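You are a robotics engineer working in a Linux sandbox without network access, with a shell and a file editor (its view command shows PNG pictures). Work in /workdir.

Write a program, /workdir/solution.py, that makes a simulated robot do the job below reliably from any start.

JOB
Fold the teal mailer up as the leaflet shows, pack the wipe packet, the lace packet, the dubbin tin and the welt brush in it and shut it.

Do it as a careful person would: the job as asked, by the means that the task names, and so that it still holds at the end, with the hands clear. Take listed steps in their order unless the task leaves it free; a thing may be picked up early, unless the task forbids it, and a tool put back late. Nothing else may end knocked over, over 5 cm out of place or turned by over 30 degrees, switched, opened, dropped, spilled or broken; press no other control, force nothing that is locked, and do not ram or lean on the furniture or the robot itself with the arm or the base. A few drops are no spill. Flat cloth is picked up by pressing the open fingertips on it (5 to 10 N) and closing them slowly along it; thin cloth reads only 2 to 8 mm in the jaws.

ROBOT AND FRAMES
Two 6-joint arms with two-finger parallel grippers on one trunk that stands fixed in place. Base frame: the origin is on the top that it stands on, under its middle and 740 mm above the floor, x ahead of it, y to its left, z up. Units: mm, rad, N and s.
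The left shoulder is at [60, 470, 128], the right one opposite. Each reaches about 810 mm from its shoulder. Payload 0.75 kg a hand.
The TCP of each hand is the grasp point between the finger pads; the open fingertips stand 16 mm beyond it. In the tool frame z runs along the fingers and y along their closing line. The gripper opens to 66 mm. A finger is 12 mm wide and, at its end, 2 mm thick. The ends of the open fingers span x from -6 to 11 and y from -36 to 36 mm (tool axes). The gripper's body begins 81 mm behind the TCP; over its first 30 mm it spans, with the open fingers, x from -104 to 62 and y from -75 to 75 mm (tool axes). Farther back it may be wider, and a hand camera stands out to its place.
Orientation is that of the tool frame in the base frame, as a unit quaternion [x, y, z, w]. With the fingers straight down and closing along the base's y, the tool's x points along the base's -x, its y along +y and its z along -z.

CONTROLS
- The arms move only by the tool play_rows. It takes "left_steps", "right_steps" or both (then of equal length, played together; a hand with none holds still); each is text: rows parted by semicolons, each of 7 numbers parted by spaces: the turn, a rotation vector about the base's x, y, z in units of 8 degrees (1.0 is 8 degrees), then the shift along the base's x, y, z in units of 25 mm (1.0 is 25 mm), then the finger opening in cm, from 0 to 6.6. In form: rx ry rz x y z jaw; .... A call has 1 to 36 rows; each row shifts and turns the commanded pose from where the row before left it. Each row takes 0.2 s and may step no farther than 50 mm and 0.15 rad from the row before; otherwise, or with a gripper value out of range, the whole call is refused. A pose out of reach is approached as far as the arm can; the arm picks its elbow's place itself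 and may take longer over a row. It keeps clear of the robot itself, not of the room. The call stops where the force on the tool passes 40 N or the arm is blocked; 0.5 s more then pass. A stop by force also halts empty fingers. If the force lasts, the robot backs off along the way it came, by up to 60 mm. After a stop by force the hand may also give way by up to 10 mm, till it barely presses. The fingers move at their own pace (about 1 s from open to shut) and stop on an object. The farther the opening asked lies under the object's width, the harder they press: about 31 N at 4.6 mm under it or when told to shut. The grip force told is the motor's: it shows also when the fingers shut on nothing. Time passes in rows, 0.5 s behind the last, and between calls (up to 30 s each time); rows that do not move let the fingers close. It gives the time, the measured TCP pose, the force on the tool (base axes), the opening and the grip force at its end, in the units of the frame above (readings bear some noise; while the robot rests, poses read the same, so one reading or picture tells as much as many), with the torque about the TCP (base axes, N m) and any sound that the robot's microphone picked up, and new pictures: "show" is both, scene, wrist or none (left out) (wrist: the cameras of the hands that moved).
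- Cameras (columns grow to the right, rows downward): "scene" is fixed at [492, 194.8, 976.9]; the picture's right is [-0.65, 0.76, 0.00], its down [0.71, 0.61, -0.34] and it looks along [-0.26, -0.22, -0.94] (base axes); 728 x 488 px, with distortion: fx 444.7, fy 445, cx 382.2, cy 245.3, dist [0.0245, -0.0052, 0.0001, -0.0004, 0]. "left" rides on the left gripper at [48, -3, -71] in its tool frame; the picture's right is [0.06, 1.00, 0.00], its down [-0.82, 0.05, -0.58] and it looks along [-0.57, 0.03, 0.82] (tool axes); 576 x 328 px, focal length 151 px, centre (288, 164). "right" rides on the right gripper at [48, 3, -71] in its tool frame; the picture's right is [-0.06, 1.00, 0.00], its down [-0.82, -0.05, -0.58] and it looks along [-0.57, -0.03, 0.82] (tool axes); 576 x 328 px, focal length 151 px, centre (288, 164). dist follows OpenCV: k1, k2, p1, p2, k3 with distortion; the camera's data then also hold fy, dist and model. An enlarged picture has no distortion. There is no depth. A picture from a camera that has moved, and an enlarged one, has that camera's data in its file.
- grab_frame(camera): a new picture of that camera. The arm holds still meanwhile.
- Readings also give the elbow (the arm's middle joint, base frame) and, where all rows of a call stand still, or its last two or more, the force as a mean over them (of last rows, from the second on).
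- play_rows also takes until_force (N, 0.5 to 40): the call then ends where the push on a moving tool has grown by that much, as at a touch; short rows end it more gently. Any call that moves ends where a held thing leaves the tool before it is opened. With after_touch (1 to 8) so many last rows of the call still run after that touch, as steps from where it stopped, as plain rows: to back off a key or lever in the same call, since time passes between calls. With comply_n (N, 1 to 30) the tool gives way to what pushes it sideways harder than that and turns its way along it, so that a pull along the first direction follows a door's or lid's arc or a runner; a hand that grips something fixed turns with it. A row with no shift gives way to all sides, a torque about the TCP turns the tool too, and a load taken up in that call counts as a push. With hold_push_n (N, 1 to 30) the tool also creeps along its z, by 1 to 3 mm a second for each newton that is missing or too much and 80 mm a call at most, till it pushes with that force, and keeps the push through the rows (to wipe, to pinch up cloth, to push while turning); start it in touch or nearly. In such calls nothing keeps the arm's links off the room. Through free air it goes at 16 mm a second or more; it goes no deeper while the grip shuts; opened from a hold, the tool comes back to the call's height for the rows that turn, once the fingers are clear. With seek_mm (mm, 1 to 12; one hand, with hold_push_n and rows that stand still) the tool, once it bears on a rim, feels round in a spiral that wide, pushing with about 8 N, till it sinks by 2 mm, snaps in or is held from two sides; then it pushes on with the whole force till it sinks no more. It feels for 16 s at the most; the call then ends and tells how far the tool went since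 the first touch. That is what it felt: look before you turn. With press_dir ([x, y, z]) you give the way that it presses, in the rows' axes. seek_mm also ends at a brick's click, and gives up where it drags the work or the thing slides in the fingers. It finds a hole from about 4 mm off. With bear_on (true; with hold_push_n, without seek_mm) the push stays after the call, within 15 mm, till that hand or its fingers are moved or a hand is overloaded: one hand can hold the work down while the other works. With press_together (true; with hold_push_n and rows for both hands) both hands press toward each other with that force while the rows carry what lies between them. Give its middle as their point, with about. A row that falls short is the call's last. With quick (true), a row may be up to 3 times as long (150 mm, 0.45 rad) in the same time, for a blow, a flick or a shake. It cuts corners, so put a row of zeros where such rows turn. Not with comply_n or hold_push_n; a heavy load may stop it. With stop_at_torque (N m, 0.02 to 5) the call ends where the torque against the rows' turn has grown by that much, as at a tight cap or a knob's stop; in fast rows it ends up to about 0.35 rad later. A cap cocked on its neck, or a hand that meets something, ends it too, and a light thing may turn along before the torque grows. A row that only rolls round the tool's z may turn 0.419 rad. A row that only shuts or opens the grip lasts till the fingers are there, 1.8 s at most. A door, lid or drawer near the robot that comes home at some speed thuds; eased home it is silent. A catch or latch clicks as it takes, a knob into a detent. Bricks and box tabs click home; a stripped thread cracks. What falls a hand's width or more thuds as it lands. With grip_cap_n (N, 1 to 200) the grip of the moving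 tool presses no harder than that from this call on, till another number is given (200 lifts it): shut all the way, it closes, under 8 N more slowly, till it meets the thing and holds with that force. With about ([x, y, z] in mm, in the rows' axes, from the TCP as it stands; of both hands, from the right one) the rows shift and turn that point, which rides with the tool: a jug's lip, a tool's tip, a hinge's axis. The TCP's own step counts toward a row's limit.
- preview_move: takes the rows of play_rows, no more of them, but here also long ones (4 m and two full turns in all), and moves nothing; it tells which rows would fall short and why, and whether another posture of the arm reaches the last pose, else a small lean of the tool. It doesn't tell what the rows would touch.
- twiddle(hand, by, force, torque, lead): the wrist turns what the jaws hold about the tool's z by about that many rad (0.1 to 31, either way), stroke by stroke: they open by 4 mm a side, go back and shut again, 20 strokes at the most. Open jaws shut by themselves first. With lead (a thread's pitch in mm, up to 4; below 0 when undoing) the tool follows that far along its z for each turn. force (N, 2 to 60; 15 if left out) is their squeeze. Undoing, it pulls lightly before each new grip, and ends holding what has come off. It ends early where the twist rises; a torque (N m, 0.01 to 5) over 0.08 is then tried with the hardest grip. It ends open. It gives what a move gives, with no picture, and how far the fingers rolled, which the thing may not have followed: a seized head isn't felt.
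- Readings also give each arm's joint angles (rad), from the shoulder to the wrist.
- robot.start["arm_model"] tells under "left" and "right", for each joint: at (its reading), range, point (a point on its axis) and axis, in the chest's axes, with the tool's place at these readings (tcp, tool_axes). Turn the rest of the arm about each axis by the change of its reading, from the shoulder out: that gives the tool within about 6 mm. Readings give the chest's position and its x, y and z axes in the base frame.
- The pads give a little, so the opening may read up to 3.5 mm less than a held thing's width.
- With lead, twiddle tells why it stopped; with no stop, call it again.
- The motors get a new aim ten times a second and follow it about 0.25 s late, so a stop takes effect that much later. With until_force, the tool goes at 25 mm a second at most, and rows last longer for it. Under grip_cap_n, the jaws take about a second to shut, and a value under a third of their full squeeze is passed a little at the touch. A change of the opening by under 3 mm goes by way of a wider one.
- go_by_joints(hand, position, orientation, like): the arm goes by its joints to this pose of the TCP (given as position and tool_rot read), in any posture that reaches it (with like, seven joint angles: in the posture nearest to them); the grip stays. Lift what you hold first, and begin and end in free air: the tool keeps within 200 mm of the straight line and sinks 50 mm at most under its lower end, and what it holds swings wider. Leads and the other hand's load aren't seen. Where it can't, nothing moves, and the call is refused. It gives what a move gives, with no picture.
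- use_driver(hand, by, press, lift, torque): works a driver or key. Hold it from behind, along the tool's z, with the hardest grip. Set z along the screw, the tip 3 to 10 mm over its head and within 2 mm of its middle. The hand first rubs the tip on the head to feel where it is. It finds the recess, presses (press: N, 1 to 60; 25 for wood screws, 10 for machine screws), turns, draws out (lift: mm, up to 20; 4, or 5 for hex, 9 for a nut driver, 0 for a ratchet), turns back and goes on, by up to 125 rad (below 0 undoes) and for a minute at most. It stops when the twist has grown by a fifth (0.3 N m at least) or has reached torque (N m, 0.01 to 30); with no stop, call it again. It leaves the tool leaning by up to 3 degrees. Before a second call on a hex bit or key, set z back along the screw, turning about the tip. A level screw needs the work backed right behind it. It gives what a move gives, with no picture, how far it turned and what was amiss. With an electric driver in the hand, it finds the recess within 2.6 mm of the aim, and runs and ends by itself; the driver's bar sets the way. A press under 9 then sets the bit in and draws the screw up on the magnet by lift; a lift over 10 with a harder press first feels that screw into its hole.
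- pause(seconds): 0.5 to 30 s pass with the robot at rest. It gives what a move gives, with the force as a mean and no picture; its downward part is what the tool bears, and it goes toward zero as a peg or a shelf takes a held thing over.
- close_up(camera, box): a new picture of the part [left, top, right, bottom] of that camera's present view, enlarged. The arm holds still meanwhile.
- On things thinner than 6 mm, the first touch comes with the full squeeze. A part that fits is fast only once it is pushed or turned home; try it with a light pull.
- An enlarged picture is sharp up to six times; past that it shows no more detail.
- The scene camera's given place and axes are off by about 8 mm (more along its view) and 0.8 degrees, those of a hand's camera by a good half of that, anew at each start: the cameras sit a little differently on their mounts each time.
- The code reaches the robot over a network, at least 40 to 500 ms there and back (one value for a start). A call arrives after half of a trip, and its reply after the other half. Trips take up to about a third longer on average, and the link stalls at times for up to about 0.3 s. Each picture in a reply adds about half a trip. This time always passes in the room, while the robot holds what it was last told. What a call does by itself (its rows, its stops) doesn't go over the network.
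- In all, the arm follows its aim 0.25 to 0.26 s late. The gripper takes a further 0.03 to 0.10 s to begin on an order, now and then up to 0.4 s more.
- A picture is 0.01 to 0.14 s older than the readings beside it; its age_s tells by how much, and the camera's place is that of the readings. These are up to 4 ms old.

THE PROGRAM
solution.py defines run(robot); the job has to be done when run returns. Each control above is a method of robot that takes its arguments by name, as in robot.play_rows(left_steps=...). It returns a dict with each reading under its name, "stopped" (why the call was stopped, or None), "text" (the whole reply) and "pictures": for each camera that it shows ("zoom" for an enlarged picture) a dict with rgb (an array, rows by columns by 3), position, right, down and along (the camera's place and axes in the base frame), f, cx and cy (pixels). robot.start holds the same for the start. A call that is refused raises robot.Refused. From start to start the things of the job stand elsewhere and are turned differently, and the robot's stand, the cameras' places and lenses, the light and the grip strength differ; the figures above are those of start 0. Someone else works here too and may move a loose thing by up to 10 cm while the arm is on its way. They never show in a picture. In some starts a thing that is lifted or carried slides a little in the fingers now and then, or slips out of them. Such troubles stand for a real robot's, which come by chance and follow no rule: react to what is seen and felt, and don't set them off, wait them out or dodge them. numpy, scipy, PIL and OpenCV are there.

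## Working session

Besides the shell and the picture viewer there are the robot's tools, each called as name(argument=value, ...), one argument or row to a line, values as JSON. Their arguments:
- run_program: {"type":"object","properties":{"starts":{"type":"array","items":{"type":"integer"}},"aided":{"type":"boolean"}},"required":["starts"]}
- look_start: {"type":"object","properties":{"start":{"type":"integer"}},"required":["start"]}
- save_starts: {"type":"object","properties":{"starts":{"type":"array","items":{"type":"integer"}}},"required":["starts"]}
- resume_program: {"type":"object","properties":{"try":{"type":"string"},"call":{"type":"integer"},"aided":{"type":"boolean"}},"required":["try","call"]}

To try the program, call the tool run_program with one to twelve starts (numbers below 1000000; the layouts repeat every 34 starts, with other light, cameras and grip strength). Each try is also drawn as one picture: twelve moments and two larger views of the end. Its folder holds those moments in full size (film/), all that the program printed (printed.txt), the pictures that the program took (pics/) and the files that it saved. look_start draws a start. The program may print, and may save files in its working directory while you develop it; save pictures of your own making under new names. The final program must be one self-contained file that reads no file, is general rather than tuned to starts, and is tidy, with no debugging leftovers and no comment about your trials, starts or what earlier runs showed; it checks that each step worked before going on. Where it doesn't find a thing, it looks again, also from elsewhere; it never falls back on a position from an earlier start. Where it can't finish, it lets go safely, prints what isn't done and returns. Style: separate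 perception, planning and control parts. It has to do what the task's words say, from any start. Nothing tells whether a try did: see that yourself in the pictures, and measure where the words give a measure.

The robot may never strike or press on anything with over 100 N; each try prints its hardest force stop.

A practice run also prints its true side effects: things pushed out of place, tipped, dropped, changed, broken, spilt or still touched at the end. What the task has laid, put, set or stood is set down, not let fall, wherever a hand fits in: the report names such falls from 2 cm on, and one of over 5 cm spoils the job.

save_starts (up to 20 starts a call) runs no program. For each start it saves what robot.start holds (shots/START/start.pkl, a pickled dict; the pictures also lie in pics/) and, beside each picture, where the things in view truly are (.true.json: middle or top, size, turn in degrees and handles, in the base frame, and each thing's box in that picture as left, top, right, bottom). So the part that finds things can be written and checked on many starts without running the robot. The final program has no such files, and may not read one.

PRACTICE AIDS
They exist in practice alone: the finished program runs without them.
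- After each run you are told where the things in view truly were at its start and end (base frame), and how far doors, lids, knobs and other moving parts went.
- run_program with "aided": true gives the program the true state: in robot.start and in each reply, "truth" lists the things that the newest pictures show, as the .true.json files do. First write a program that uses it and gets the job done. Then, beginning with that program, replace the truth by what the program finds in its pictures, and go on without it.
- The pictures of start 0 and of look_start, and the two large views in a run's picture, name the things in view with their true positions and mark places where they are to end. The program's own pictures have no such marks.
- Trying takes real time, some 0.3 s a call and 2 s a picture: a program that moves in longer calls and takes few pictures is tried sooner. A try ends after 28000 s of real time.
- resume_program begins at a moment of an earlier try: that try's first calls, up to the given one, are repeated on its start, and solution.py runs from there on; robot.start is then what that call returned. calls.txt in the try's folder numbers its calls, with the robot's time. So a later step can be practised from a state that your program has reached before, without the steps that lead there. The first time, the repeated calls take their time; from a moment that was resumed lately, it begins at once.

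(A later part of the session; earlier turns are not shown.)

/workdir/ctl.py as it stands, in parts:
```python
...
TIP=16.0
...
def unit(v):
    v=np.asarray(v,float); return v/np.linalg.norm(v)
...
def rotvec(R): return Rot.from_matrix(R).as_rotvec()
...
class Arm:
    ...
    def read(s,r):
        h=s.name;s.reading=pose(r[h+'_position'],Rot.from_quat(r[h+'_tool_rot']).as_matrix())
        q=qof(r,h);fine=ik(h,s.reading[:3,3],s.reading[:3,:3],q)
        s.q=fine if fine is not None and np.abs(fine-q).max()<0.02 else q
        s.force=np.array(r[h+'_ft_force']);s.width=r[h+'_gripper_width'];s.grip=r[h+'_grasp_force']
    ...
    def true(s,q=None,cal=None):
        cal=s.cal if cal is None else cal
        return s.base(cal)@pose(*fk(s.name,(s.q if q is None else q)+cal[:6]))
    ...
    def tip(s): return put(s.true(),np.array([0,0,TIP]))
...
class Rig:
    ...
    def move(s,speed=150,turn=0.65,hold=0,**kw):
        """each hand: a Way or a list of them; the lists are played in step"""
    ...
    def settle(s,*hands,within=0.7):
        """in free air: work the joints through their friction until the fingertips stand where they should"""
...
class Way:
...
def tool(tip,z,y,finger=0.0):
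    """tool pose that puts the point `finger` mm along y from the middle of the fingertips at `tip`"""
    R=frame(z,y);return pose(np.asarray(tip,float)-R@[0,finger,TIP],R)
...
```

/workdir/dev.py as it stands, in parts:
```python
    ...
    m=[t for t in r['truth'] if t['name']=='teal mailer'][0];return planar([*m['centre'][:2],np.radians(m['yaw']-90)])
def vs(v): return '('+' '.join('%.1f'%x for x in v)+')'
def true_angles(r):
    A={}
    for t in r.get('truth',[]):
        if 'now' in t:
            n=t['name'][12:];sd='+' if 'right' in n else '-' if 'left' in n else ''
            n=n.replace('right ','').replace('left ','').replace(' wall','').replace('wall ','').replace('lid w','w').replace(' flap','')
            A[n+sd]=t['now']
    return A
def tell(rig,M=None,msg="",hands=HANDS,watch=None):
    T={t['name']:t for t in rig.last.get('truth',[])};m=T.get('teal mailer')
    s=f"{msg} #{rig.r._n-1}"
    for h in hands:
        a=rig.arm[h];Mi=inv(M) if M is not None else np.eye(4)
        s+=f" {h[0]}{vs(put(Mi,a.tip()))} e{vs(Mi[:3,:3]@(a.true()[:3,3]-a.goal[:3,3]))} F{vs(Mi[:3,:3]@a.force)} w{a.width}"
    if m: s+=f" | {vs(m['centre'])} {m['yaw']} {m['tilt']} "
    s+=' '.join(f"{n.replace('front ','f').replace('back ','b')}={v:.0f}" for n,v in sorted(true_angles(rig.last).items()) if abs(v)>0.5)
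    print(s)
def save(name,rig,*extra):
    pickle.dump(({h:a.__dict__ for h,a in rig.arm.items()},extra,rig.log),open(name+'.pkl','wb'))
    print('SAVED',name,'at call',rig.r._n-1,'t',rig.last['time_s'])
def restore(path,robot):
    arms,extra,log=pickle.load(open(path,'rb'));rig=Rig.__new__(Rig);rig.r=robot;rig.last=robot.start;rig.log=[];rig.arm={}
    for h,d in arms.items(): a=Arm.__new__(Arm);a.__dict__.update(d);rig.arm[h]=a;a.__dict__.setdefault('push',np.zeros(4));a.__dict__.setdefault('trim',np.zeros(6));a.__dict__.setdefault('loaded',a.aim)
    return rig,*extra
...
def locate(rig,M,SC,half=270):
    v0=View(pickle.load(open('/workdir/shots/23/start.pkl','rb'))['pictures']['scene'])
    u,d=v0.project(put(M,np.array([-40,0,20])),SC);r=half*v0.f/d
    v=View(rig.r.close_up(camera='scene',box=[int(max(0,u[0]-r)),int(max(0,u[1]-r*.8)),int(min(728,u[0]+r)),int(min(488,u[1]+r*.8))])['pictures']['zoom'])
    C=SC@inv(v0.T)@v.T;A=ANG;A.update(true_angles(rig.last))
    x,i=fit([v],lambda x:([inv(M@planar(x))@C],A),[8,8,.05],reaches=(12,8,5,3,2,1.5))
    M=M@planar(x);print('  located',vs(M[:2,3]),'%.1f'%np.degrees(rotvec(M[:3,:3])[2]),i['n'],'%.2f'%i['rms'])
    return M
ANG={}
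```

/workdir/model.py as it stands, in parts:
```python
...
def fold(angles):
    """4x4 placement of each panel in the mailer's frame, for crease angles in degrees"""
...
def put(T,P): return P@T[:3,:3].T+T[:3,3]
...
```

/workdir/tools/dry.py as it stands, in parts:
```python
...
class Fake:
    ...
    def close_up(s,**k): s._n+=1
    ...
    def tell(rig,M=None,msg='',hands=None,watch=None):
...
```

```bash
cd /workdir
cat > steps.py <<'EOF'
HAND_AT={1:'left',-1:'right'}
UP=np.array([0,0,1.])
def sind(a): return np.sin(np.radians(a))
def cosd(a): return np.cos(np.radians(a))
def face(name,angles,X,Y):
    """a point on a panel's printed outside, and the normal that points away from it"""
    F=fold(angles)[name];return put(F,np.array([X,Y,0.])),-F[:3,2]
def slant(heading,dip):
    """tool z and y for fingers that point `dip` below the level; heading 0 is inward from the side, 90 from the front"""
    u=np.array([-sind(heading),-cosd(heading),0]);return u*cosd(dip)-UP*sind(dip),-u*sind(dip)-UP*cosd(dip)
class Job:
    def __init__(s,rig,M): s.rig=rig;s.M=M
    def at(s,side,tip,z,y,jaw=0,finger=0,push=(0,0,0),close=None,**kw):
        """a Way in the mailer's frame, written for the left hand and mirrored for the right; finger +-1 puts that fingertip at tip"""
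        m=np.diag([1.,side,1,1]);off=finger*(jaw/2+1);T=s.M@m@tool(tip,z,y,off)@m
        return Way(T,jaw if close is None else close,push=np.r_[s.M[:3,:3]@m[:3,:3]@np.asarray(push,float),off*side],**kw)
    def go(s,sides,ways,settle=False,**kw):
        sides=np.atleast_1d(sides);ok=s.rig.move(**{HAND_AT[k]:ways(k) if callable(ways) else ways for k in sides},**kw)
        if settle: s.rig.settle(*[HAND_AT[k] for k in sides])
        return ok
    def up(s,side,dz=60,**kw):
        T=s.rig.arm[HAND_AT[side]].goal.copy();T[2,3]+=dz;return Way(T,**kw)
    def away(s,k,X=20,Y=190,h=110):
        s.go(k,lambda k:[s.up(k,max(5,h-put(s.rig.arm[HAND_AT[k]].goal,UP*TIP)[2])),s.at(k,(X,Y,h),-UP,(0,1,0),66,swing=True)])
    def pin(s,k,X,Y,lean=(0,-.35),y=(-1,0,0),force=20,jaw=50):
        W=lambda h,**kw:s.at(k,(X,Y,h),[*lean,-1],y,jaw,**kw)
        s.go(k,[W(100,swing=True),W(15),W(5,speed=25),W(5,push=(0,0,-force),rows=3)],hold=1)
    def nip(s,k,hinge,out,R,angle,press=14,cap=10,low=0.7):
        out=np.array([*out,0.]);jaw=min(66,R+7);tilt=np.degrees((3-low)/jaw)
        def W(k,a,dz=0,f=0,**kw):
            e=out*cosd(a-tilt)+UP*sind(a-tilt);n=out*sind(a-tilt)-UP*cosd(a-tilt)
            return s.at(k,np.r_[hinge,3+dz]+out*(R+2.5-jaw),n,e,jaw,-1,push=-UP*f,**kw)
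        s.go(k,lambda k:[W(k,0,90,swing=True),W(k,0,12),W(k,0,5,speed=25)],settle=True)
        s.go(k,lambda k:[W(k,0,0,speed=15),W(k,0,f=press,rows=2)])
        s.go(k,lambda k:[W(k,0,f=press,close=R-6)],hold=2,grip_cap_n=cap)
        s.go(k,lambda k:[W(k,a,f=press,close=R-6) for a in np.linspace(0,angle,5)[1:]],turn=0.4);tell(s.rig,s.M,'rolled')
        s.go(k,lambda k:[W(k,angle,f=press/2,close=66)],hold=2,grip_cap_n=200)
        s.go(k,lambda k:[W(k,angle,5,close=66),W(k,angle/2,70,close=66)])
    def hold_front(s,k):
        def H(r,jaw,a=86,**kw): return s.at(k,(59+r*cosd(a),45,1.5+r*sind(a)),(-cosd(a),-.3,-sind(a)),(-1,0,0),jaw,**kw)
        s.go(k,[H(95,40,swing=True),H(40,40)]);s.go(k,[H(40,0)],hold=1);s.go(k,[H(40,0,push=(0,0,-12),rows=2)])
    def let_go(s,k,jaw=40):
        s.go(k,[Way(rows=2),Way(jaw=jaw)],hold=3);s.go(k,s.up(k,60))
    def front_ear(s,k):
        def W(e,f=0,dz=0,**kw):
            p,n=face('front ear+',{'front':86,'front ear+':e},59+38,95+44)
            return s.at(k,p+n*6+UP*dz,-UP-n*.2,(-1,0,0),push=-n*f,**kw)
        s.go(k,[W(-65,dz=60,swing=True),W(-65)]+[W(a,f=1.2,speed=60) for a in np.linspace(-45,178,12)]+[W(178,f=2.5,rows=2)],hold=2);tell(s.rig,s.M,'ear')
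        s.go(k,[W(a,f=1.2*max(0,a-90)/90) for a in np.linspace(170,60,8)]+[W(60,dz=60)],speed=80)
    def back_ear(s,k):
        def W(e,f=0,R=44,**kw):
            p,n=face('back ear+',{'back ear+':e},-86,95+R)
            return s.at(k,p+n*2,*slant(25,np.interp(e,[60,160],[45,75])),np.interp(e,[70,120],[40,0]),1,push=-n*f,**kw)
        s.go(k,[W(45,R=110,swing=True),W(4,R=66)],settle=True);s.go(k,W(5,R=47,speed=30));tell(s.rig,s.M,'under')
        s.go(k,[W(e,1.5,rows=1,R=np.interp(e,[20,60],[47,42])) for e in np.linspace(18,172,12)]+[W(172,8,42,rows=2)],speed=60,hold=1);tell(s.rig,s.M,'over')
        s.go(k,[W(e,max(0,e-100)/70,42,rows=1) for e in np.linspace(165,70,7)]+[W(70,R=100)],speed=80)
    def side_way(s,k,o,t,i,f=0,R=45,dip=45,head=20,jaw=0,finger=1,X=5,**kw):
        p,n=face('inner+',{'outer+':o,'top+':t,'inner+':i},X,166.1+R)
        return s.at(k,p+n*2,*slant(head,dip),jaw,finger,push=-n*f,**kw)
    def side(s,k):
        W=lambda *a,**kw:s.side_way(k,*a,**kw)
        s.go(k,[W(0,0,45,R=120,jaw=40,swing=True),W(0,0,4,R=70,jaw=40)],settle=True);s.go(k,W(0,0,5,R=50,jaw=40,speed=30));tell(s.rig,s.M,'under')
        s.go(k,[W(o,0,np.interp(o,[0,15],[18,24]),1.3,48,jaw=40,dip=np.interp(o,[0,45],[45,40])) for o in np.linspace(0,45,5)],speed=50);tell(s.rig,s.M,'o45')
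        s.go(k,[W(o,0,24,1.2,48,jaw=np.interp(o,[45,90],[40,0]),dip=40,rows=1) for o in np.linspace(45,90,5)[1:]],speed=50);tell(s.rig,s.M,'o90')
        for t0,t1 in ((0,40),(40,70)):
            s.go(k,[W(92,t,24,2.5,48,dip=np.interp(t,[0,70],[40,80]),head=np.interp(t,[0,70],[20,0])) for t in np.linspace(t0,t1,4)[1:]],speed=50);tell(s.rig,s.M,f't{t1}')
        s.go(k,[W(92,90,i,2.5,48,dip=80,head=0) for i in (24,35,45)],speed=50);tell(s.rig,s.M,'i45')
EOF
cat > e.py <<'EOF'
@quiet
def run(robot):
    rig,M,SC=restore('/workdir/runs/023_start23/ear.pkl',robot);J=Job(rig,M)
    def loc(): J.M=locate(rig,J.M,SC)
    J.let_go(-1);J.away(-1);loc();J.hold_front(1);tell(rig,J.M,'hold');J.front_ear(-1);J.let_go(1);tell(rig,J.M,'ears');J.away([1,-1]);loc()
    J.nip(1,(-86,95),(0,1),54.4,45);J.away(1);J.nip(-1,(-86,95),(0,1),54.4,45);tell(rig,J.M,'nipped');J.away(-1);loc()
    J.pin(1,-25,10);J.back_ear(-1);tell(rig,J.M,'bear-');J.away([1,-1])
    J.pin(-1,-25,10);J.back_ear(1);tell(rig,J.M,'bear+');J.away([1,-1]);loc()
    J.nip(1,(0,166.1),(0,1),58.3,45);tell(rig,J.M,'nipped');loc()
    J.pin(-1,0,45);save('side',rig,J.M,SC)
    J.side(1);robot.close_up(camera='scene',box=[330,150,560,320])
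EOF
./mk runs/023_start23/ear.pkl | cut -c1-120
```

```text
hold t=11 gap 97 low 79 79 mast 213 l q4<1.1 q3,5=0.2,2.4 r q4<1.2 q3,5=-0.0,1.0 
ear t=21 gap 19 low 80 78 mast 161 l q4<0.9 q3,5=0.2,2.4 r q4<1.6 q3,5=-0.2,2.9 
ears t=28 gap 25 low 79 83 mast 161 l q4<1.1 q3,5=0.2,2.4 r q4<1.1 q3,5=0.2,2.5 
rolled t=40 gap 93 low 29 150 mast 82 l q4<1.8 q3,5=-0.2,1.4 r q4<1.2 q3,5=-0.0,1.0 
rolled t=54 gap 91 low 23 29 mast 76 l q4<1.9 q3,5=-0.1,1.0 r q4<1.8 q3,5=-0.1,1.4 
nipped t=58 gap 89 low 158 23 mast 76 l q4<1.2 q3,5=-0.1,1.0 r q4<1.9 q3,5=-0.1,1.4 
under t=70 gap 98 low 44 22 mast 93 l q4<1.2 q3,5=0.1,2.6 r q4<1.6 q3,5=1.5,-0.7 
over t=74 gap 16 low 44 33 mast 91 l q4<0.6 q3,5=0.1,2.6 r q4<0.7 q3,5=0.2,0.7 
bear- t=77 gap 19 low 44 57 mast 91 l q4<0.6 q3,5=0.1,2.6 r q4<0.7 q3,5=0.9,0.0 
under t=91 gap 101 low 22 44 mast 118 l q4<1.2 q3,5=1.4,-0.7 r q4<1.2 q3,5=0.1,2.7 
over t=95 gap 13 low 33 44 mast 93 l q4<0.8 q3,5=0.2,0.7 r q4<0.6 q3,5=0.1,2.7 
bear+ t=98 gap 16 low 57 44 mast 94 l q4<0.8 q3,5=0.9,-0.1 r q4<0.6 q3,5=0.1,2.7 
rolled t=110 gap 105 low 29 70 mast 118 l q4<1.7 q3,5=-0.3,1.2 r q4<1.2 q3,5=-0.0,1.0 
nipped t=113 gap 135 low 25 158 mast 186 l q4<1.7 q3,5=-0.2,1.1 r q4<1.2 q3,5=-0.0,1.0 
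under t=124 gap 102 low 23 44 mast 150 l q4<1.5 q3,5=1.1,-0.8 r q4<1.2 q3,5=0.2,2.6 
o45 t=128 gap 161 low 28 44 mast 150 l q4<1.0 q3,5=1.0,-0.4 r q4<0.6 q3,5=0.2,2.6 
o90 t=130 gap 100 low 112 44 mast 150 l q4<1.0 q3,5=1.0,-0.3 r q4<0.6 q3,5=0.2,2.6 
t40 t=132 gap 69 low 119 44 mast 150 l q4<0.8 q3,5=0.4,0.6 r q4<0.6 q3,5=0.2,2.6 
t70 t=134 gap 27 low 107 44 mast 150 l q4<1.0 q3,5=0.0,1.1 r q4<0.6 q3,5=0.2,2.6 
i45 t=135 gap 16 low 74 44 mast 150 l q4<1.0 q3,5=0.0,1.1 r q4<0.6 q3,5=0.2,2.6 
```

```bash
cd /workdir && sed -i 's/J.nip(1,(0,166.1),(0,1),58.3,45)/J.nip(1,(-31,166.1),(0,1),59.9,40)/' e.py && ./mk
```

```text
(no output)
```

resume_program(
  try="023_start23",
  call=59,
  aided=true,
)

```text
start 23: the program ran to its end; ended at 346 s after 82 calls; force stops 2, the hardest at 40 N; side effects: kit mailer is still touched; kit mailer left front ear is still touched; kit mailer right inner is still touched; picture: runs/024_start23/film.png
truly, at the start (base frame, mm): teal mailer middle [228.0, 7.0, 2.0], turned 88.0 degrees; wipe packet middle [173.0, 325.0, 9.0], turned 32.0 degrees; teal mailer inside top [224.0, 7.0, 3.0], turned 88.0 degrees; lace packet middle [69.0, 249.0, 9.0], turned -11.0 degrees; dubbin tin middle [171.0, -372.0, 9.0], turned -29.0 degrees; welt brush middle [247.0, -301.0, 10.0], turned 85.0 degrees; teal mailer left front ear middle [313.0, -117.0, 2.0], turned to -0.0 degrees (shut 90.0, open 0.0); teal mailer right front ear middle [320.0, 125.0, 2.0], turned to -0.0 degrees (shut 90.0, open 0.0); teal mailer left inner wall middle [222.0, -190.0, 2.0], turned to 0.0 degrees (shut 90.0, open 0.0); teal mailer front wall middle [317.0, 4.0, 2.0], turned to 0.0 degrees (shut 90.0, open 0.0); teal mailer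 left wall top middle [223.0, -156.0, 2.0], turned to 0.0 degrees (shut 90.0, open 0.0); teal mailer left outer wall middle [224.0, -122.0, 2.0], turned to -0.0 degrees (shut 90.0, open 0.0); teal mailer right outer wall middle [232.0, 135.0, 2.0], turned to -0.0 degrees (shut 90.0, open 0.0); teal mailer right wall top middle [233.0, 169.0, 2.0], turned to 0.0 degrees (shut 90.0, open 0.0); teal mailer right inner wall middle [234.0, 203.0, 2.0], turned to 0.0 degrees (shut 90.0, open 0.0); teal mailer right back ear middle [143.0, 130.0, 2.0], turned to 0.0 degrees (shut 90.0, open 0.0)
truly, at the end (base frame, mm): teal mailer middle [217.0, 5.0, 2.0], turned 85.0 degrees; wipe packet middle [173.0, 325.0, 9.0], turned 32.0 degrees; teal mailer inside top [213.0, 5.0, 3.0], turned 85.0 degrees; lace packet middle [69.0, 249.0, 9.0], turned -11.0 degrees; dubbin tin middle [171.0, -372.0, 9.0], turned -29.0 degrees; welt brush middle [247.0, -301.0, 10.0], turned 85.0 degrees; teal mailer right inner wall middle [223.0, 83.0, 49.0], turned to 119.6 degrees (shut 90.0, open 0.0); teal mailer right outer wall middle [225.0, 105.0, 32.0], turned to 85.9 degrees (shut 90.0, open 0.0); teal mailer right wall top middle [225.0, 106.0, 66.0], turned to 15.6 degrees (shut 90.0, open 0.0); teal mailer right front ear middle [259.0, 97.0, 32.0], turned to 89.0 degrees (shut 90.0, open 0.0); teal mailer left front ear middle [244.0, -95.0, 32.0], turned to 85.9 degrees (shut 90.0, open 0.0); teal mailer left outer wall middle [207.0, -124.0, 2.0], turned to 0.1 degrees (shut 90.0, open 0.0); teal mailer front wall middle [278.0, 0.0, 32.0], turned to 86.3 degrees (shut 90.0, open 0.0); teal mailer right back ear middle [136.0, 104.0, 28.0], turned to 94.4 degrees (shut 90.0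, open 0.0); teal mailer back wall middle [128.0, 12.0, 2.0], turned to 0.0 degrees (shut 90.0, open 0.0); teal mailer left back ear middle [119.0, -109.0, 6.0], turned to 9.4 degrees (shut 90.0, open 0.0)
truly, parts that move: teal mailer left front ear turns from 90 (shut) to 0 (open) degrees: -0 at the start, -41.1 to 172 on the way, 85.9 at the end; teal mailer right front ear turns from 90 (shut) to 0 (open) degrees: -0 at the start, -41 to 172 on the way, 89 at the end; teal mailer left inner wall turns from 90 (shut) to 0 (open) degrees: 0 at the start, -0.1 to 0 on the way, -0.1 at the end; teal mailer front wall turns from 90 (shut) to 0 (open) degrees: 0 at the start, 0 to 86.8 on the way, 86.3 at the end; teal mailer left wall top turns from 90 (shut) to 0 (open) degrees: 0 at the start, -0.1 to 0 on the way, -0.1 at the end; teal mailer left outer wall turns from 90 (shut) to 0 (open) degrees: -0 at the start, -0 to 0.7 on the way, 0.1 at the end; teal mailer right outer wall turns from 90 (shut) to 0 (open) degrees: -0 at the start, -0.2 to 90.8 on the way, 85.9 at the end; teal mailer right wall top turns from 90 (shut) to 0 (open) degrees: 0 at the start, -0.8 to 22 on the way, 15.6 at the end
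```

```bash
cd /workdir && ./lg
```

```text
runs/024_start23
  located (216.1 -3.9) -1.1 273 0.15
hold #7 l(60.5 44.0 41.5) e(-1.3 -1.0 0.1) F(2.1 -6.0 15.7) w2.6 r(20.7 -186.1 108.1) e(-1.0 -2.1 -1.9) F(2.1 2.4 0.1) w65.9 | (214.0 -2.0 2.0) 89.0 0 front=86 fear+=98 fear-=-41
ear #9 l(63.4 46.7 41.1) e(1.6 1.6 -0.3) F(3.0 -3.6 15.9) w2.5 r(54.7 -51.8 41.6) e(2.0 -0.4 1.5) F(-6.5 -3.9 3.4) w0.0 | (217.0 -1.0 2.0) 90.0 0 front=84 fear+=98 fear-=172
ears #12 l(60.2 46.8 98.7) e(-1.5 1.8 -2.7) F(-0.1 -0.1 -2.5) w40.4 r(28.7 -122.1 103.2) e(1.4 1.4 1.4) F(-0.0 1.1 -1.6) w0.0 | (217.0 -2.0 2.0) 89.0 0 front=86 fear+=98 fear-=95
  located (216.5 -2.4) -0.8 294 0.17
rolled #22 l(-86.5 115.9 21.7) e(-0.2 2.1 -2.9) F(-0.8 10.0 14.5) w51.6 r(16.9 -193.7 109.3) e(-1.8 -2.0 -0.7) F(-0.0 1.2 -0.7) w65.7 | (217.0 1.0 2.0) 90.0 0 bear+=46 fear+=98 fear-=95
rolled #33 l(18.3 190.6 108.6) e(-1.7 0.6 -1.4) F(0.9 -1.4 0.0) w65.8 r(-85.2 -115.6 19.4) e(1.0 -1.8 -5.1) F(0.3 -9.3 11.1) w45.9 | (217.0 -3.0 2.0) 89.0 0 fear+=98 fear-=95
nipped #35 l(18.3 190.7 108.7) e(-1.7 0.7 -1.3) F(1.1 -1.7 -0.1) w65.8 r(-85.6 -120.6 83.1) e(0.5 -0.3 -0.9) F(-0.3 3.4 -0.5) w65.9 | (217.0 6.0 2.0) 89.0 0 fear+=98 fear-=95
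  located (216.7 5.1) -1.0 313 0.15
under #44 l(-28.0 13.6 3.1) e(-2.8 3.3 -1.8) F(-0.5 3.7 30.9) w49.6 r(-90.0 -133.3 15.6) e(2.3 -4.6 -1.3) F(-2.2 -20.9 14.0) w40.5 | (217.0 8.0 2.0) 89.0 0 bear+=19 front=86 fear+=98
  !! stopped in row 5 (left hand): the force on the tool passed its limit at 40 N (the readings are from after the stop); the commanded pose is now the measured one []
over #45 l(-25.7 17.8 3.2) e(0.0 0.0 0.0) F(-0.3 2.7 3.0) w49.6 r(-91.6 -121.9 40.7) e(0.0 0.0 0.0) F(-0.1 0.1 0.4) w36.8 | (219.0 13.0 2.0) 86.0 0 bear+=19 bear-=9 front=86 fear+=98 outer-=1
bear- #46 l(-26.2 17.0 3.6) e(-0.5 -0.8 0.3) F(-0.8 1.8 -0.2) w49.5 r(-92.6 -118.0 110.1) e(0.1 0.2 1.7) F(-0.6 1.0 -2.8) w39.7 | (219.0 12.0 2.0) 86.0 0 bear+=19 bear-=9 front=86 fear+=98 fear-=94 outer-=1
  !! stopped in row 4 (left hand): the force on the tool passed its limit at 40 N (the readings are from after the stop); the commanded pose is now the measured one []
under #54 l(-87.9 135.0 15.6) e(0.0 0.0 0.0) F(2.3 -1.9 1.3) w39.3 r(-27.2 -14.0 3.1) e(0.0 0.0 0.0) F(-1.5 -2.6 5.1) w49.3 | (219.0 12.0 2.0) 86.0 0 bear+=14 bear-=9 front=86 fear-=94 outer-=1
over #55 l(-92.4 54.8 9.5) e(-5.5 2.2 -1.7) F(-0.9 7.1 22.8) w0.0 r(-27.2 -14.1 3.5) e(0.1 -0.1 0.4) F(-1.1 -0.3 0.2) w49.3 | (219.0 11.0 2.0) 85.0 0 bear+=172 bear-=9 front=86 fear+=98 fear-=94
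bear+ #56 l(-92.3 117.7 104.1) e(0.2 -0.3 -4.4) F(0.7 -0.9 -3.1) w39.4 r(-27.2 -14.1 3.5) e(0.1 -0.1 0.4) F(-0.7 -0.7 0.2) w49.3 | (218.0 8.0 2.0) 86.0 0 bear+=95 bear-=9 front=86 fear+=98 fear-=94
  located (217.1 7.3) -4.4 286 0.17
rolled #66 l(-32.9 190.7 22.3) e(-1.6 1.3 -1.7) F(-2.2 6.2 19.6) w59.4 r(31.8 -190.7 118.9) e(1.2 0.1 8.9) F(-0.4 1.0 -0.4) w65.6 | (218.0 10.0 2.0) 86.0 0 bear+=94 fear+=98 fear-=94 inner+=39 top+=1
nipped #68 l(-30.4 195.4 82.4) e(0.6 0.6 -1.1) F(1.9 -3.7 0.9) w66.3 r(31.7 -190.8 119.0) e(1.1 -0.0 9.0) F(-0.0 1.6 -0.2) w65.6 | (217.0 7.0 2.0) 86.0 0 bear+=94 bear-=9 fear+=98 fear-=94 inner+=14
  located (216.7 5.6) -4.6 253 0.16
SAVED side at call 70 t 321.1
under #76 l(-0.9 202.2 16.3) e(-0.8 -0.1 -0.8) F(-3.1 2.0 1.4) w40.0 r(-2.1 -48.6 3.1) e(-2.1 -3.4 -1.8) F(0.6 6.8 16.1) w49.7 | (217.0 5.0 2.0) 85.0 0 bear-=9 front=86 fear+=98 fear-=86 inner+=14
o45 #77 l(-0.7 151.9 109.2) e(-1.1 -2.0 -0.0) F(0.5 1.5 -4.0) w40.5 r(-2.1 -48.7 3.1) e(-2.1 -3.5 -1.8) F(2.1 6.3 16.3) w49.7 | (217.0 5.0 2.0) 85.0 0 bear-=9 front=86 fear+=98 fear-=86 inner+=26 outer+=40 top+=7
o90 #78 l(3.9 78.8 115.3) e(-0.9 -2.4 -0.2) F(-2.6 3.3 0.8) w0.1 r(-2.2 -48.8 3.1) e(-2.2 -3.6 -1.8) F(1.1 6.3 15.9) w49.7 | (217.0 5.0 2.0) 85.0 0 bear-=9 front=86 fear+=98 fear-=86 inner+=35 outer+=78 top+=12
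t40 #79 l(3.9 46.2 90.5) e(-1.0 -2.0 -0.3) F(-1.6 3.3 1.2) w0.1 r(-2.2 -48.9 3.1) e(-2.2 -3.7 -1.8) F(2.2 6.5 16.9) w49.7 | (217.0 5.0 2.0) 85.0 0 bear-=9 front=86 fear+=98 fear-=86 inner+=46 outer+=91 top+=20
t70 #80 l(4.3 40.2 62.3) e(-0.9 -0.4 -1.0) F(-2.6 4.4 1.5) w0.1 r(-2.2 -48.9 3.1) e(-2.2 -3.7 -1.8) F(1.8 6.5 16.0) w49.7 | (217.0 5.0 2.0) 85.0 0 bear-=9 front=86 fear+=98 fear-=86 inner+=76 outer+=91 top+=22
i45 #81 l(5.1 50.9 29.0) e(0.0 -2.2 -0.9) F(2.8 -7.9 1.2) w0.1 r(-2.2 -49.0 3.1) e(-2.2 -3.8 -1.8) F(1.1 5.4 14.6) w49.7 | (217.0 5.0 2.0) 85.0 0 bear+=94 bear-=9 front=86 fear+=89 fear-=86 inner+=119 outer+=86 top+=16
```

```bash
cd /workdir
cat >> steps.py <<'EOF'
    def straddle(s,k,X=15):
        W=lambda *a,**kw:s.side_way(k,*a,**{**dict(R=44,dip=85,head=0,jaw=66,finger=-1,X=X),**kw})
        P=lambda h,jaw,Y=100.7,**kw:s.at(k,(X,Y,h),*slant(0,88),jaw,1,**kw)
        s.go(k,[W(46,5,100,R=20,swing=True)] if 0 else [s.at(k,(X,150,135),*slant(0,85),66,-1,swing=True),W(40,5,45)]);tell(s.rig,s.M,'ready')
        s.go(k,[W(o,t,i,f) for o,t,i,f in ((50,5,62,0),(65,10,68,.5),(80,15,74,1),(91,20,80,1.5),(91,22,100,2),(91,24,120,2))],speed=50);tell(s.rig,s.M,'down')
        for jaw in (40,28,18,12):
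            s.go(k,[P(24,jaw,rows=3)],speed=40);tell(s.rig,s.M,f'jaw {jaw} g{s.rig.last["left_grasp_force"]}')
        s.go(k,[P(24,9,close=0)],hold=2);tell(s.rig,s.M,f'shut g{s.rig.last["left_grasp_force"]}')
        s.rig.r.close_up(camera='scene',box=[420,190,540,290])
        s.go(k,[P(24,9,close=0,push=(0,0,-20),rows=3)],hold=2);tell(s.rig,s.M,f'press');print(s.rig.last['text'])
        s.go(k,[P(24,9,close=0,rows=2),P(24,30,Y=110,rows=3)],hold=2);tell(s.rig,s.M,f'open')
EOF
cat > e.py <<'EOF'
@quiet
def run(robot):
    rig,M,SC=restore('/workdir/runs/024_start23/side.pkl',robot);J=Job(rig,M)
    J.side(1)
    J.go(1,[J.side_way(1,o,t,i,R=48,dip=80,head=0) for o,t,i in ((88,15,95),(70,10,70),(40,5,45))],speed=60);tell(rig,M,'rest')
    J.straddle(1)
EOF
./mk runs/024_start23/side.pkl | cut -c1-100 | tail -10
```

```text
ready t=22 gap 149 low 130 44 mast 143 l q4<1.2 q3,5=0.0,0.8 r q4<0.6 q3,5=0.1,2.7 
down t=26 gap 48 low 75 44 mast 143 l q4<1.1 q3,5=-0.0,1.0 r q4<0.6 q3,5=0.1,2.7 
jaw 40 g0 t=28 gap 28 low 71 44 mast 143 l q4<1.0 q3,5=-0.0,1.0 r q4<0.6 q3,5=0.1,2.7 
jaw 28 g0 t=29 gap 30 low 71 44 mast 143 l q4<1.0 q3,5=-0.0,1.0 r q4<0.6 q3,5=0.1,2.7 
jaw 18 g0 t=30 gap 35 low 71 44 mast 143 l q4<1.0 q3,5=-0.0,1.0 r q4<0.6 q3,5=0.1,2.7 
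jaw 12 g0 t=32 gap 40 low 71 44 mast 143 l q4<1.0 q3,5=-0.0,1.0 r q4<0.6 q3,5=0.1,2.7 
shut g0 t=33 gap 43 low 71 44 mast 143 l q4<1.0 q3,5=-0.0,1.0 r q4<0.6 q3,5=0.1,2.7 
press t=35 gap 43 low 71 44 mast 143 l q4<1.0 q3,5=-0.0,1.0 r q4<0.6 q3,5=0.1,2.7 

open t=37 gap 42 low 71 44 mast 143 l q4<1.0 q3,5=-0.0,1.0 r q4<0.6 q3,5=0.1,2.7 
```

resume_program(
  try="024_start23",
  call=129,
  aided=true,
)

```text
start 23: the program ran to its end; ended at 351 s after 18 calls; force stops 6, the hardest at 49 N; side effects: none; picture: runs/025_start23/film.png
truly, at the start (base frame, mm): teal mailer middle [228.0, 7.0, 2.0], turned 88.0 degrees; wipe packet middle [173.0, 325.0, 9.0], turned 32.0 degrees; teal mailer inside top [224.0, 7.0, 3.0], turned 88.0 degrees; lace packet middle [69.0, 249.0, 9.0], turned -11.0 degrees; dubbin tin middle [171.0, -372.0, 9.0], turned -29.0 degrees; welt brush middle [247.0, -301.0, 10.0], turned 85.0 degrees; teal mailer left front ear middle [313.0, -117.0, 2.0], turned to -0.0 degrees (shut 90.0, open 0.0); teal mailer right front ear middle [320.0, 125.0, 2.0], turned to -0.0 degrees (shut 90.0, open 0.0); teal mailer left inner wall middle [222.0, -190.0, 2.0], turned to 0.0 degrees (shut 90.0, open 0.0); teal mailer front wall middle [317.0, 4.0, 2.0], turned to 0.0 degrees (shut 90.0, open 0.0); teal mailer left wall top middle [223.0, -156.0, 2.0], turned to 0.0 degrees (shut 90.0, open 0.0); teal mailer left outer wall middle [224.0, -122.0, 2.0], turned to -0.0 degrees (shut 90.0, open 0.0); teal mailer right outer wall middle [232.0, 135.0, 2.0], turned to -0.0 degrees (shut 90.0, open 0.0); teal mailer right wall top middle [233.0, 169.0, 2.0], turned to 0.0 degrees (shut 90.0, open 0.0); teal mailer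 right inner wall middle [234.0, 203.0, 2.0], turned to 0.0 degrees (shut 90.0, open 0.0); teal mailer right back ear middle [143.0, 130.0, 2.0], turned to 0.0 degrees (shut 90.0, open 0.0)
truly, at the end (base frame, mm): teal mailer middle [224.0, 16.0, 2.0], turned 83.0 degrees; wipe packet middle [173.0, 325.0, 9.0], turned 32.0 degrees; teal mailer inside top [220.0, 16.0, 3.0], turned 83.0 degrees; lace packet middle [69.0, 249.0, 9.0], turned -11.0 degrees; dubbin tin middle [171.0, -372.0, 9.0], turned -29.0 degrees; welt brush middle [247.0, -301.0, 10.0], turned 85.0 degrees; teal mailer right front ear middle [266.0, 103.0, 30.0], turned to 97.1 degrees (shut 90.0, open 0.0); teal mailer right outer wall middle [239.0, 144.0, 2.0], turned to 0.6 degrees (shut 90.0, open 0.0); teal mailer left back ear middle [122.0, -94.0, 2.0], turned to 0.3 degrees (shut 90.0, open 0.0); teal mailer back wall middle [135.0, 26.0, 2.0], turned to 0.1 degrees (shut 90.0, open 0.0); teal mailer right wall top middle [243.0, 178.0, 2.0], turned to 1.1 degrees (shut 90.0, open 0.0); teal mailer left outer wall middle [209.0, -112.0, 2.0], turned to 0.0 degrees (shut 90.0, open 0.0); teal mailer front wall middle [281.0, 9.0, 32.0], turned to 91.9 degrees (shut 90.0, open 0.0); teal mailer right back ear middle [150.0, 146.0, 8.0], turned to 15.1 degrees (shut 90.0, open 0.0); teal mailer left front ear middle [245.0, -80.0, 30.0], turned to 94.1 degrees (shut 90.0, open 0.0); teal mailer left lid wing middle [34.0, -72.0, 2.0], turned to 0.5 degrees (shut 90.0, open 0.0)
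truly, parts that move: teal mailer left front ear turns from 90 (shut) to 0 (open) degrees: -0 at the start, -41 to 172 on the way, 94.1 at the end; teal mailer right front ear turns from 90 (shut) to 0 (open) degrees: -0 at the start, -0 to 112.6 on the way, 97.1 at the end; teal mailer left inner wall turns from 90 (shut) to 0 (open) degrees: 0 at the start, 0 to 0 on the way, -0 at the end; teal mailer front wall turns from 90 (shut) to 0 (open) degrees: 0 at the start, 0 to 92.3 on the way, 91.9 at the end; teal mailer left wall top turns from 90 (shut) to 0 (open) degrees: 0 at the start, 0 to 0 on the way, -0 at the end; teal mailer left outer wall turns from 90 (shut) to 0 (open) degrees: -0 at the start, -0 to 0.2 on the way, 0 at the end; teal mailer right outer wall turns from 90 (shut) to 0 (open) degrees: -0 at the start, -0.1 to 0.9 on the way, 0.6 at the end; teal mailer right wall top turns from 90 (shut) to 0 (open) degrees: 0 at the start, -0.1 to 1.3 on the way, 1.1 at the end
```

```bash
cd /workdir && ./lg | sed 's/ r(.*| / | /; s/bear-=9 //; s/fear-=86 //' | tail -n +7
```

```text
t70 #6 l(5.4 42.0 63.2) e(0.4 1.2 -0.2) F(-1.0 3.5 0.1) w0.0 | (226.0 32.0 2.0) 87.0 0 front=86 fear+=98 fear-=94
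i45 #7 l(7.6 54.4 38.4) e(2.6 1.4 8.5) F(1.0 -0.6 0.9) w0.0 | (226.0 32.0 2.0) 88.0 0 front=86 fear+=98 fear-=94
rest #8 l(4.0 151.1 96.7) e(-1.0 -1.2 3.0) F(2.1 -3.4 0.1) w0.0 | (226.0 32.0 2.0) 88.0 0 fear+=98 fear-=94 top+=1
ready #9 l(13.5 186.2 89.2) e(-1.5 -1.1 2.6) F(0.2 -0.8 2.6) w66.0 | (226.0 32.0 2.0) 88.0 0 fear+=98 fear-=94 top+=1
down #10 l(16.9 103.5 32.0) e(1.9 3.2 0.3) F(2.2 -4.0 -0.8) w66.0 | (226.0 32.0 2.0) 88.0 0 bear+=15 front=86 fear+=98 fear-=94 top+=1
jaw 40 g0.2 #11 l(14.8 79.6 28.8) e(-0.3 -0.2 4.1) F(-1.0 3.1 1.3) w39.8 | (225.0 29.0 2.0) 87.0 0 front=86 fear+=113 fear-=94 top+=1
jaw 28 g0.1 #12 l(14.9 85.6 26.3) e(-0.2 -0.2 1.7) F(2.0 -4.7 -1.1) w28.0 | (225.0 27.0 2.0) 86.0 0 bear+=15 front=86 fear+=109 fear-=94 top+=1
jaw 18 g0.1 #13 l(14.4 90.9 25.5) e(-0.7 0.1 1.2) F(1.4 -5.1 -1.6) w17.8 | (224.0 25.0 2.0) 86.0 0 bear+=15 front=86 fear+=107 fear-=94 top+=1
jaw 12 g0.0 #14 l(13.9 93.9 26.4) e(-1.1 0.1 2.2) F(2.4 -4.1 -0.7) w12.2 | (224.0 24.0 2.0) 86.0 0 bear+=15 front=86 fear+=106 fear-=94 top+=1
shut g28.2 #15 l(13.8 95.0 26.7) e(-1.3 -0.3 2.5) F(1.6 -3.6 -0.2) w1.7 | (223.0 17.0 3.0) 84.0 1 bear+=15 front=86 fear+=101 fear-=94 outer+=1 top+=1
press #17 l(10.0 97.9 20.9) e(-4.8 2.5 -3.3) F(-0.1 0.5 16.8) w1.6 | (223.0 17.0 2.0) 84.0 0 bear+=15 front=92 fear+=97 fear-=94 outer+=1 top+=1
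time_s: 348.4
left_position: [237.0, 104.4, 35.4]
left_tool_rot: [0.081, 0.997, 0.007, 0.015]
left_ft_force: [-0.1, 0.5, 16.8]
left_mean force: [-0.05, -1.51, 17.33]
left_torque: [-0.02, -0.11, 0.01]
left_gripper_width: 1.6
left_grasp_force: 28.1
left_joint angles: [1.136, 0.319, 0.0, 1.81, -0.038, 1.009, 0.993]
left_elbow: [122.9, 332.8, 393.3]
right_position: [144.2, -37.2, 20.3]
right_tool_rot: [-0.087, 0.995, -0.003, 0.04]
right_ft_force: [1.3, -0.1, -0.5]
right_mean force: [0.13, 0.36, 0.01]
right_torque: [-0.01, 0.0, 0.0]
right_gripper_width: 49.5
right_grasp_force: 0.1
right_joint angles: [1.414, 0.436, 0.0, 1.677, -0.093, 1.014, 1.288]
right_elbow: [87.6, -290.7, 376.4]
left joints allow a turn about the tool's z of: [4.014, -1.92]
chest position: [0.1, 0.0, 128.0]
chest axes: [[1.0, 0.0, 0.0001], [0.0, 1.0, 0.0001], [-0.0001, -0.0001, 1.0]]
stops so far: 8, the hardest at 49 N
open #18 l(15.0 94.0 28.0) e(-0.1 -0.1 3.5) F(-1.4 0.8 -2.3) w29.6 | (224.0 16.0 2.0) 83.0 0 bear+=15 front=92 fear+=97 fear-=94 outer+=1 top+=1
```

```bash
cd /workdir && sed -n '56,62p;126,132p' runs/024_start23/calls.txt | cut -c1-150; echo; sed -n '56,62p;126,132p' runs/025_start23/calls.txt | cut -c1-150; head -3 runs/025_start23/log.txt
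```

```text
56 137.2 s play_rows
57 139.1 s play_rows
58 141.0 s play_rows
59 146.0 s play_rows
60 148.7 s play_rows
61 150.3 s play_rows
62 154.2 s play_rows
126 312.4 s play_rows
127 314.3 s play_rows
128 314.9 s close_up
129 321.1 s play_rows
130 325.2 s play_rows
131 326.5 s play_rows
132 327.7 s play_rows

56 137.2 s play_rows
57 139.1 s play_rows
58 141.0 s play_rows
59 146.0 s play_rows
60 148.7 s play_rows
61 149.8 s play_rows
62 153.8 s play_rows
126 297.0 s play_rows
127 298.9 s play_rows
128 299.4 s close_up
129 305.7 s play_rows
130 310.1 s play_rows
131 313.6 s play_rows
132 317.6 s play_rows
  !! stopped in row 15 (left hand): the force on the tool passed its limit at 47 N (the readings are from after the stop); the commanded pose is now the measured one []
under #2 l(-1.1 200.7 20.6) e(-1.0 -1.7 3.4) F(3.1 -1.6 -2.1) w40.1 r(-67.4 -51.3 6.2) e(-0.0 0.2 0.2) F(0.6 -1.6 1.0) w49.6 | (226.0 32.0 2.0) 87.0 0 bear+=15 fear+=98 fear-=94 top+=1
o45 #3 l(-1.2 150.5 114.1) e(-1.6 -3.4 4.8) F(0.8 -0.7 -2.7) w40.1 r(-67.4 -51.2 6.3) e(-0.0 0.3 0.3) F(-0.4 -1.1 0.5) w49.6 | (226.0 32.0 2.0) 87.0 0 fear+=98 fear-=94 top+=1
```

```bash
cd /workdir
python3 - <<'EOF'
s=open('/workdir/steps.py').read()
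a=s.index("    def nip(");b=s.index("    def hold_front")
s=s[:a]+'''    def nip(s,k,hinge,out,R,angle,press=18,cap=9,low=0.7,meanwhile=None):
        out=np.array([*out,0.]);jaw=min(66,R+7);tilt=np.degrees((3-low)/jaw)
        def W(a,dz=0,f=0,w=jaw,**kw):
            e=out*cosd(a-tilt)+UP*sind(a-tilt);n=out*sind(a-tilt)-UP*cosd(a-tilt)
            return s.at(k,np.r_[hinge,3+dz]+out*(R+2.5-jaw+(jaw-w)/2),n,e,w,-1,push=-UP*f,**kw)
        s.go(k,[W(0,90,swing=True),W(0,12),W(0,5,speed=25)],settle=True)
        s.go(k,[W(0,0,speed=15),W(0,f=press,rows=2)])
        s.go(k,[W(0,f=press,close=R-8)],hold=2,grip_cap_n=cap)
        s.go(k,[W(a,f=press,w=jaw-3-a/20,close=R-8) for a in np.linspace(0,angle,5)[1:]],turn=0.4);tell(s.rig,s.M,'rolled',[HAND_AT[k]])
        if meanwhile: meanwhile()
        w=jaw-3-angle/20
        s.go(k,[W(angle,1,w=w,close=R-8,rows=2),W(angle,3,w=w,close=66,rows=0),W(angle,4,w=w,close=66)],hold=2,grip_cap_n=200)
        s.go(k,[W(angle,12,w=w,close=66),W(angle/2,70,close=66)])
    def front(s):
        def S(X,h,Y=60,dip=28,f=(0,0,0),jaw=66,**k): return s.at(1,(X,Y,h),*slant(55,dip),jaw,1,push=f,**k)
        def A(a,r=54,f=0,**k): return S(59+r*cosd(a)+2.5*sind(a),1.5+r*sind(a)-2.5*cosd(a),f=(-f*sind(a),0,f*cosd(a)),dip=np.interp(a,[80,160],[28,48]),jaw=np.interp(a,[70,120],[66,0]),**k)
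        s.go(1,[S(150,70,swing=True),S(130,8),S(127,3.5,speed=25)],settle=True)
        def under(): s.go(1,[S(123,2.8,speed=20),S(116.5,2.8,speed=15)]);tell(s.rig,s.M,'under')
        s.nip(-1,(59,65),(1,0),60.7,6,cap=10,meanwhile=under);tell(s.rig,s.M,'off')
        s.pin(-1,-14,10,(.4,0),(0,1,0),22)
        s.go(1,[A(5,57),A(14,57,4),A(30,56,4),A(45,56,4)],speed=30);tell(s.rig,s.M,'45')
        s.go(1,[A(20,57),A(9,64),A(11,46,Y=40)],speed=40)
        s.go(1,[A(a,46,np.interp(a,[20,60,135,150],[4,3.5,3.5,6]),Y=40,rows=1) for a in np.linspace(20,168,18)],speed=40);tell(s.rig,s.M,'168')
        s.go(1,[A(172,46,12,Y=40,rows=2)],speed=40,hold=2);tell(s.rig,s.M,'press')
        s.go(1,[A(a,46,3.5*max(0,a-90)/75,Y=40,rows=1) for a in np.linspace(168,70,8)]+[A(60,70,Y=40)],speed=60)
    def back_wall(s,k):
        def W(a,lean,jaw=0,f=0,s_=40,**kw):
            F=fold({'back':a,'back ear+':93})['back ear+'];p=put(F,np.array([-59-32,95+s_,1.5]));n=fold({'back':a})['back'][:3,2]
            t=np.cross([0,1,0],p-[-59,p[1],1.5]);return s.at(k,p,(sind(lean),0,-cosd(lean)),(0,1,0),jaw,push=unit(t)*f,**kw)
        s.go(k,[W(0,25,30,s_=110,swing=True),W(0,30,30)],settle=True);s.go(k,W(0,30),hold=1);tell(s.rig,s.M,'ear held')
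        for a0,a1 in ((0,30),(30,60),(60,86)):
            s.go(k,[W(a,30-a*.65,f=np.interp(a,[0,12,60],[0,5,3.5])) for a in np.linspace(a0,a1,5)[1:]],speed=40);tell(s.rig,s.M,f'back {a1}')
'''+s[b:]
s=s.replace("W(4,R=66)],settle=True);s.go(k,W(5,R=47,speed=30))","W(6,R=66)],settle=True);s.go(k,W(7,R=48,speed=30))").replace("[20,60],[47,42]","[20,60],[48,42]")
s=s.replace("W(0,0,4,R=70,jaw=40)],settle=True);s.go(k,W(0,0,5,R=50","W(0,0,6,R=70,jaw=40)],settle=True);s.go(k,W(0,0,7,R=51")
a=s.index("        s.go(k,[W(o,0,np.interp(o,[0,15]");b=s.index("    def straddle")
s=s[:a]+'''        P=[(0,0,18,1,40,45),(10,3,24,1.3,40,45),(25,5,25,1.3,40,43),(40,7,26,1.3,40,40),(60,9,30,1.2,22,40),(78,12,35,1.2,0,40),(88,16,40,1.5,0,50),(91,20,48,2.2,0,62),(91,21,62,2.2,0,72),(91,22,76,2.2,0,80),(91,22,95,2.2,0,80),(91,22,115,2.2,0,80)]
        s.go(k,[W(o,t,i,f,48,jaw=j,dip=d,head=np.interp(i,[35,76],[20,0]),rows=1) for o,t,i,f,j,d in P],speed=50);tell(s.rig,s.M,'over',[HAND_AT[k]])
        s.go(k,[W(o,t,i,R=48,dip=80,head=0) for o,t,i in ((88,15,95),(70,10,70),(40,5,45))],speed=60);tell(s.rig,s.M,'rest',[HAND_AT[k]])
'''+s[b:]
open('/workdir/steps.py','w').write(s)
s=open('/workdir/dev.py').read()
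s=s.replace("""    s+=' '.join(f"{n.replace('front ','f').replace('back ','b')}={v:.0f}" for n,v in sorted(true_angles(rig.last).items()) if abs(v)>0.5)""","""    A=true_angles(rig.last);ch={n:v for n,v in A.items() if abs(v-TOLD.get(n,0))>0.9};TOLD.update(ch)
    s+=' '.join(f"{n.replace('front ','f').replace('back ','b')}={v:.0f}" for n,v in sorted(ch.items()))
    for key in rig.last:
        if 'sound' in key or 'hear' in key: s+=f' {key}:{rig.last[key]}'""").replace("ANG={}","ANG={};TOLD={}")
s=s.replace("return '('+' '.join('%.1f'%x for x in v)+')'","return '('+' '.join('%.*f'%(d,x) for x in v)+')'").replace("def vs(v)","def vs(v,d=1)")
s=s.replace("""{vs(put(Mi,a.tip()))} e{vs(Mi[:3,:3]@(a.true()[:3,3]-a.goal[:3,3]))} F{vs(Mi[:3,:3]@a.force)} w{a.width}""","""{vs(put(Mi,a.tip()),0)} e{vs(Mi[:3,:3]@(a.true()[:3,3]-a.goal[:3,3]),0)} F{vs(Mi[:3,:3]@a.force,0)} w{a.width:.0f}""")
s=s.replace("""{vs(m['centre'])} {m['yaw']} {m['tilt']} ""","""{vs(m['centre'],0)} {m['yaw']:.0f} {m['tilt']} """)
s=s.replace("print('  located',vs(M[:2,3]),'%.1f'%np.degrees(rotvec(M[:3,:3])[2]),i['n'],'%.2f'%i['rms'])","print('  at',vs(M[:2,3]),'%.1f'%np.degrees(rotvec(M[:3,:3])[2]),i['n'])")
open('/workdir/dev.py','w').write(s)
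EOF
cat > e.py <<'EOF'
@quiet
def run(robot):
    rig,M,SC=restore('/workdir/runs/008_start23/cal.pkl',robot);J=Job(rig,M)
    def loc(): ANG.update(TOLD);J.M=locate(rig,J.M,SC)
    J.away([1,-1],Y=230)
    for k in (1,-1):
        loc();J.nip(k,(0,166.1),(0,1),58.3,48);J.away(k,Y=230)
        loc();J.nip(k,(-86,95),(0,1),54.4,50);J.away(k,Y=230)
    for k in (1,-1):
        loc();J.pin(-k,-25,25);J.back_ear(k);tell(rig,J.M,'bear',[]);J.away([1,-1],Y=230)
    loc();save('a',rig,J.M,SC);J.front();tell(rig,J.M,'front',[]);J.away([1,-1],Y=230)
    for k in (1,-1):
        loc();J.hold_front(-k);J.front_ear(k);J.let_go(-k);tell(rig,J.M,'ear',[]);J.away([1,-1],Y=230)
    loc();save('b',rig,J.M,SC)
    J.pin(-1,0,30);J.side(1);J.away([1,-1],Y=250,h=160);loc();save('c',rig,J.M,SC)
EOF
./mk runs/008_start23/cal.pkl | cut -c1-50
```

```text
rolled t=10 gap 171 low 26 158 mast 195 l q4<1.7 q
rolled t=25 gap 119 low 23 158 mast 90 l q4<1.9 q3
rolled t=39 gap 114 low 20 26 mast 90 l q4<2.0 q3,
rolled t=54 gap 116 low 158 23 mast 82 l q4<1.2 q3
under t=70 gap 111 low 24 20 mast 82 l q4<1.2 q3,5
over t=74 gap 26 low 33 44 mast 104 l q4<0.8 q3,5=
bear t=77 gap 29 low 57 44 mast 105 l q4<0.8 q3,5=
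under t=91 gap 119 low 44 24 mast 128 l q4<1.2 q3,
over t=95 gap 29 low 44 33 mast 100 l q4<0.6 q3,5=
bear t=98 gap 32 low 44 57 mast 100 l q4<0.6 q3,5=
rolled t=116 gap 23 low 8 48 mast 135 l q4<1.8 q3,
under t=118 gap 28 low 7 50 mast 235 l q4<1.7 q3,5
off t=121 gap 29 low 7 50 mast 235 l q4<1.6 q3,5=0
45 t=129 gap 62 low 7 41 mast 110 l q4<1.6 q3,5=0.
168 t=136 gap 14 low 13 41 mast 110 l q4<1.7 q3,5=
press t=138 gap 18 low 26 41 mast 110 l q4<1.2 q3,
front t=141 gap 14 low 29 41 mast 110 l q4<1.6 q3,
ear t=162 gap 20 low 70 67 mast 110 l q4<1.7 q3,5=
ear t=168 gap 26 low 83 79 mast 177 l q4<1.1 q3,5=
ear t=188 gap 19 low 79 78 mast 169 l q4<1.2 q3,5=
ear t=195 gap 25 low 79 83 mast 168 l q4<1.1 q3,5=
under t=208 gap 96 low 24 44 mast 154 l q4<1.2 q3,
over t=216 gap 12 low 33 44 mast 154 l q4<1.0 q3,5
rest t=219 gap 19 low 91 44 mast 154 l q4<1.1 q3,5
```

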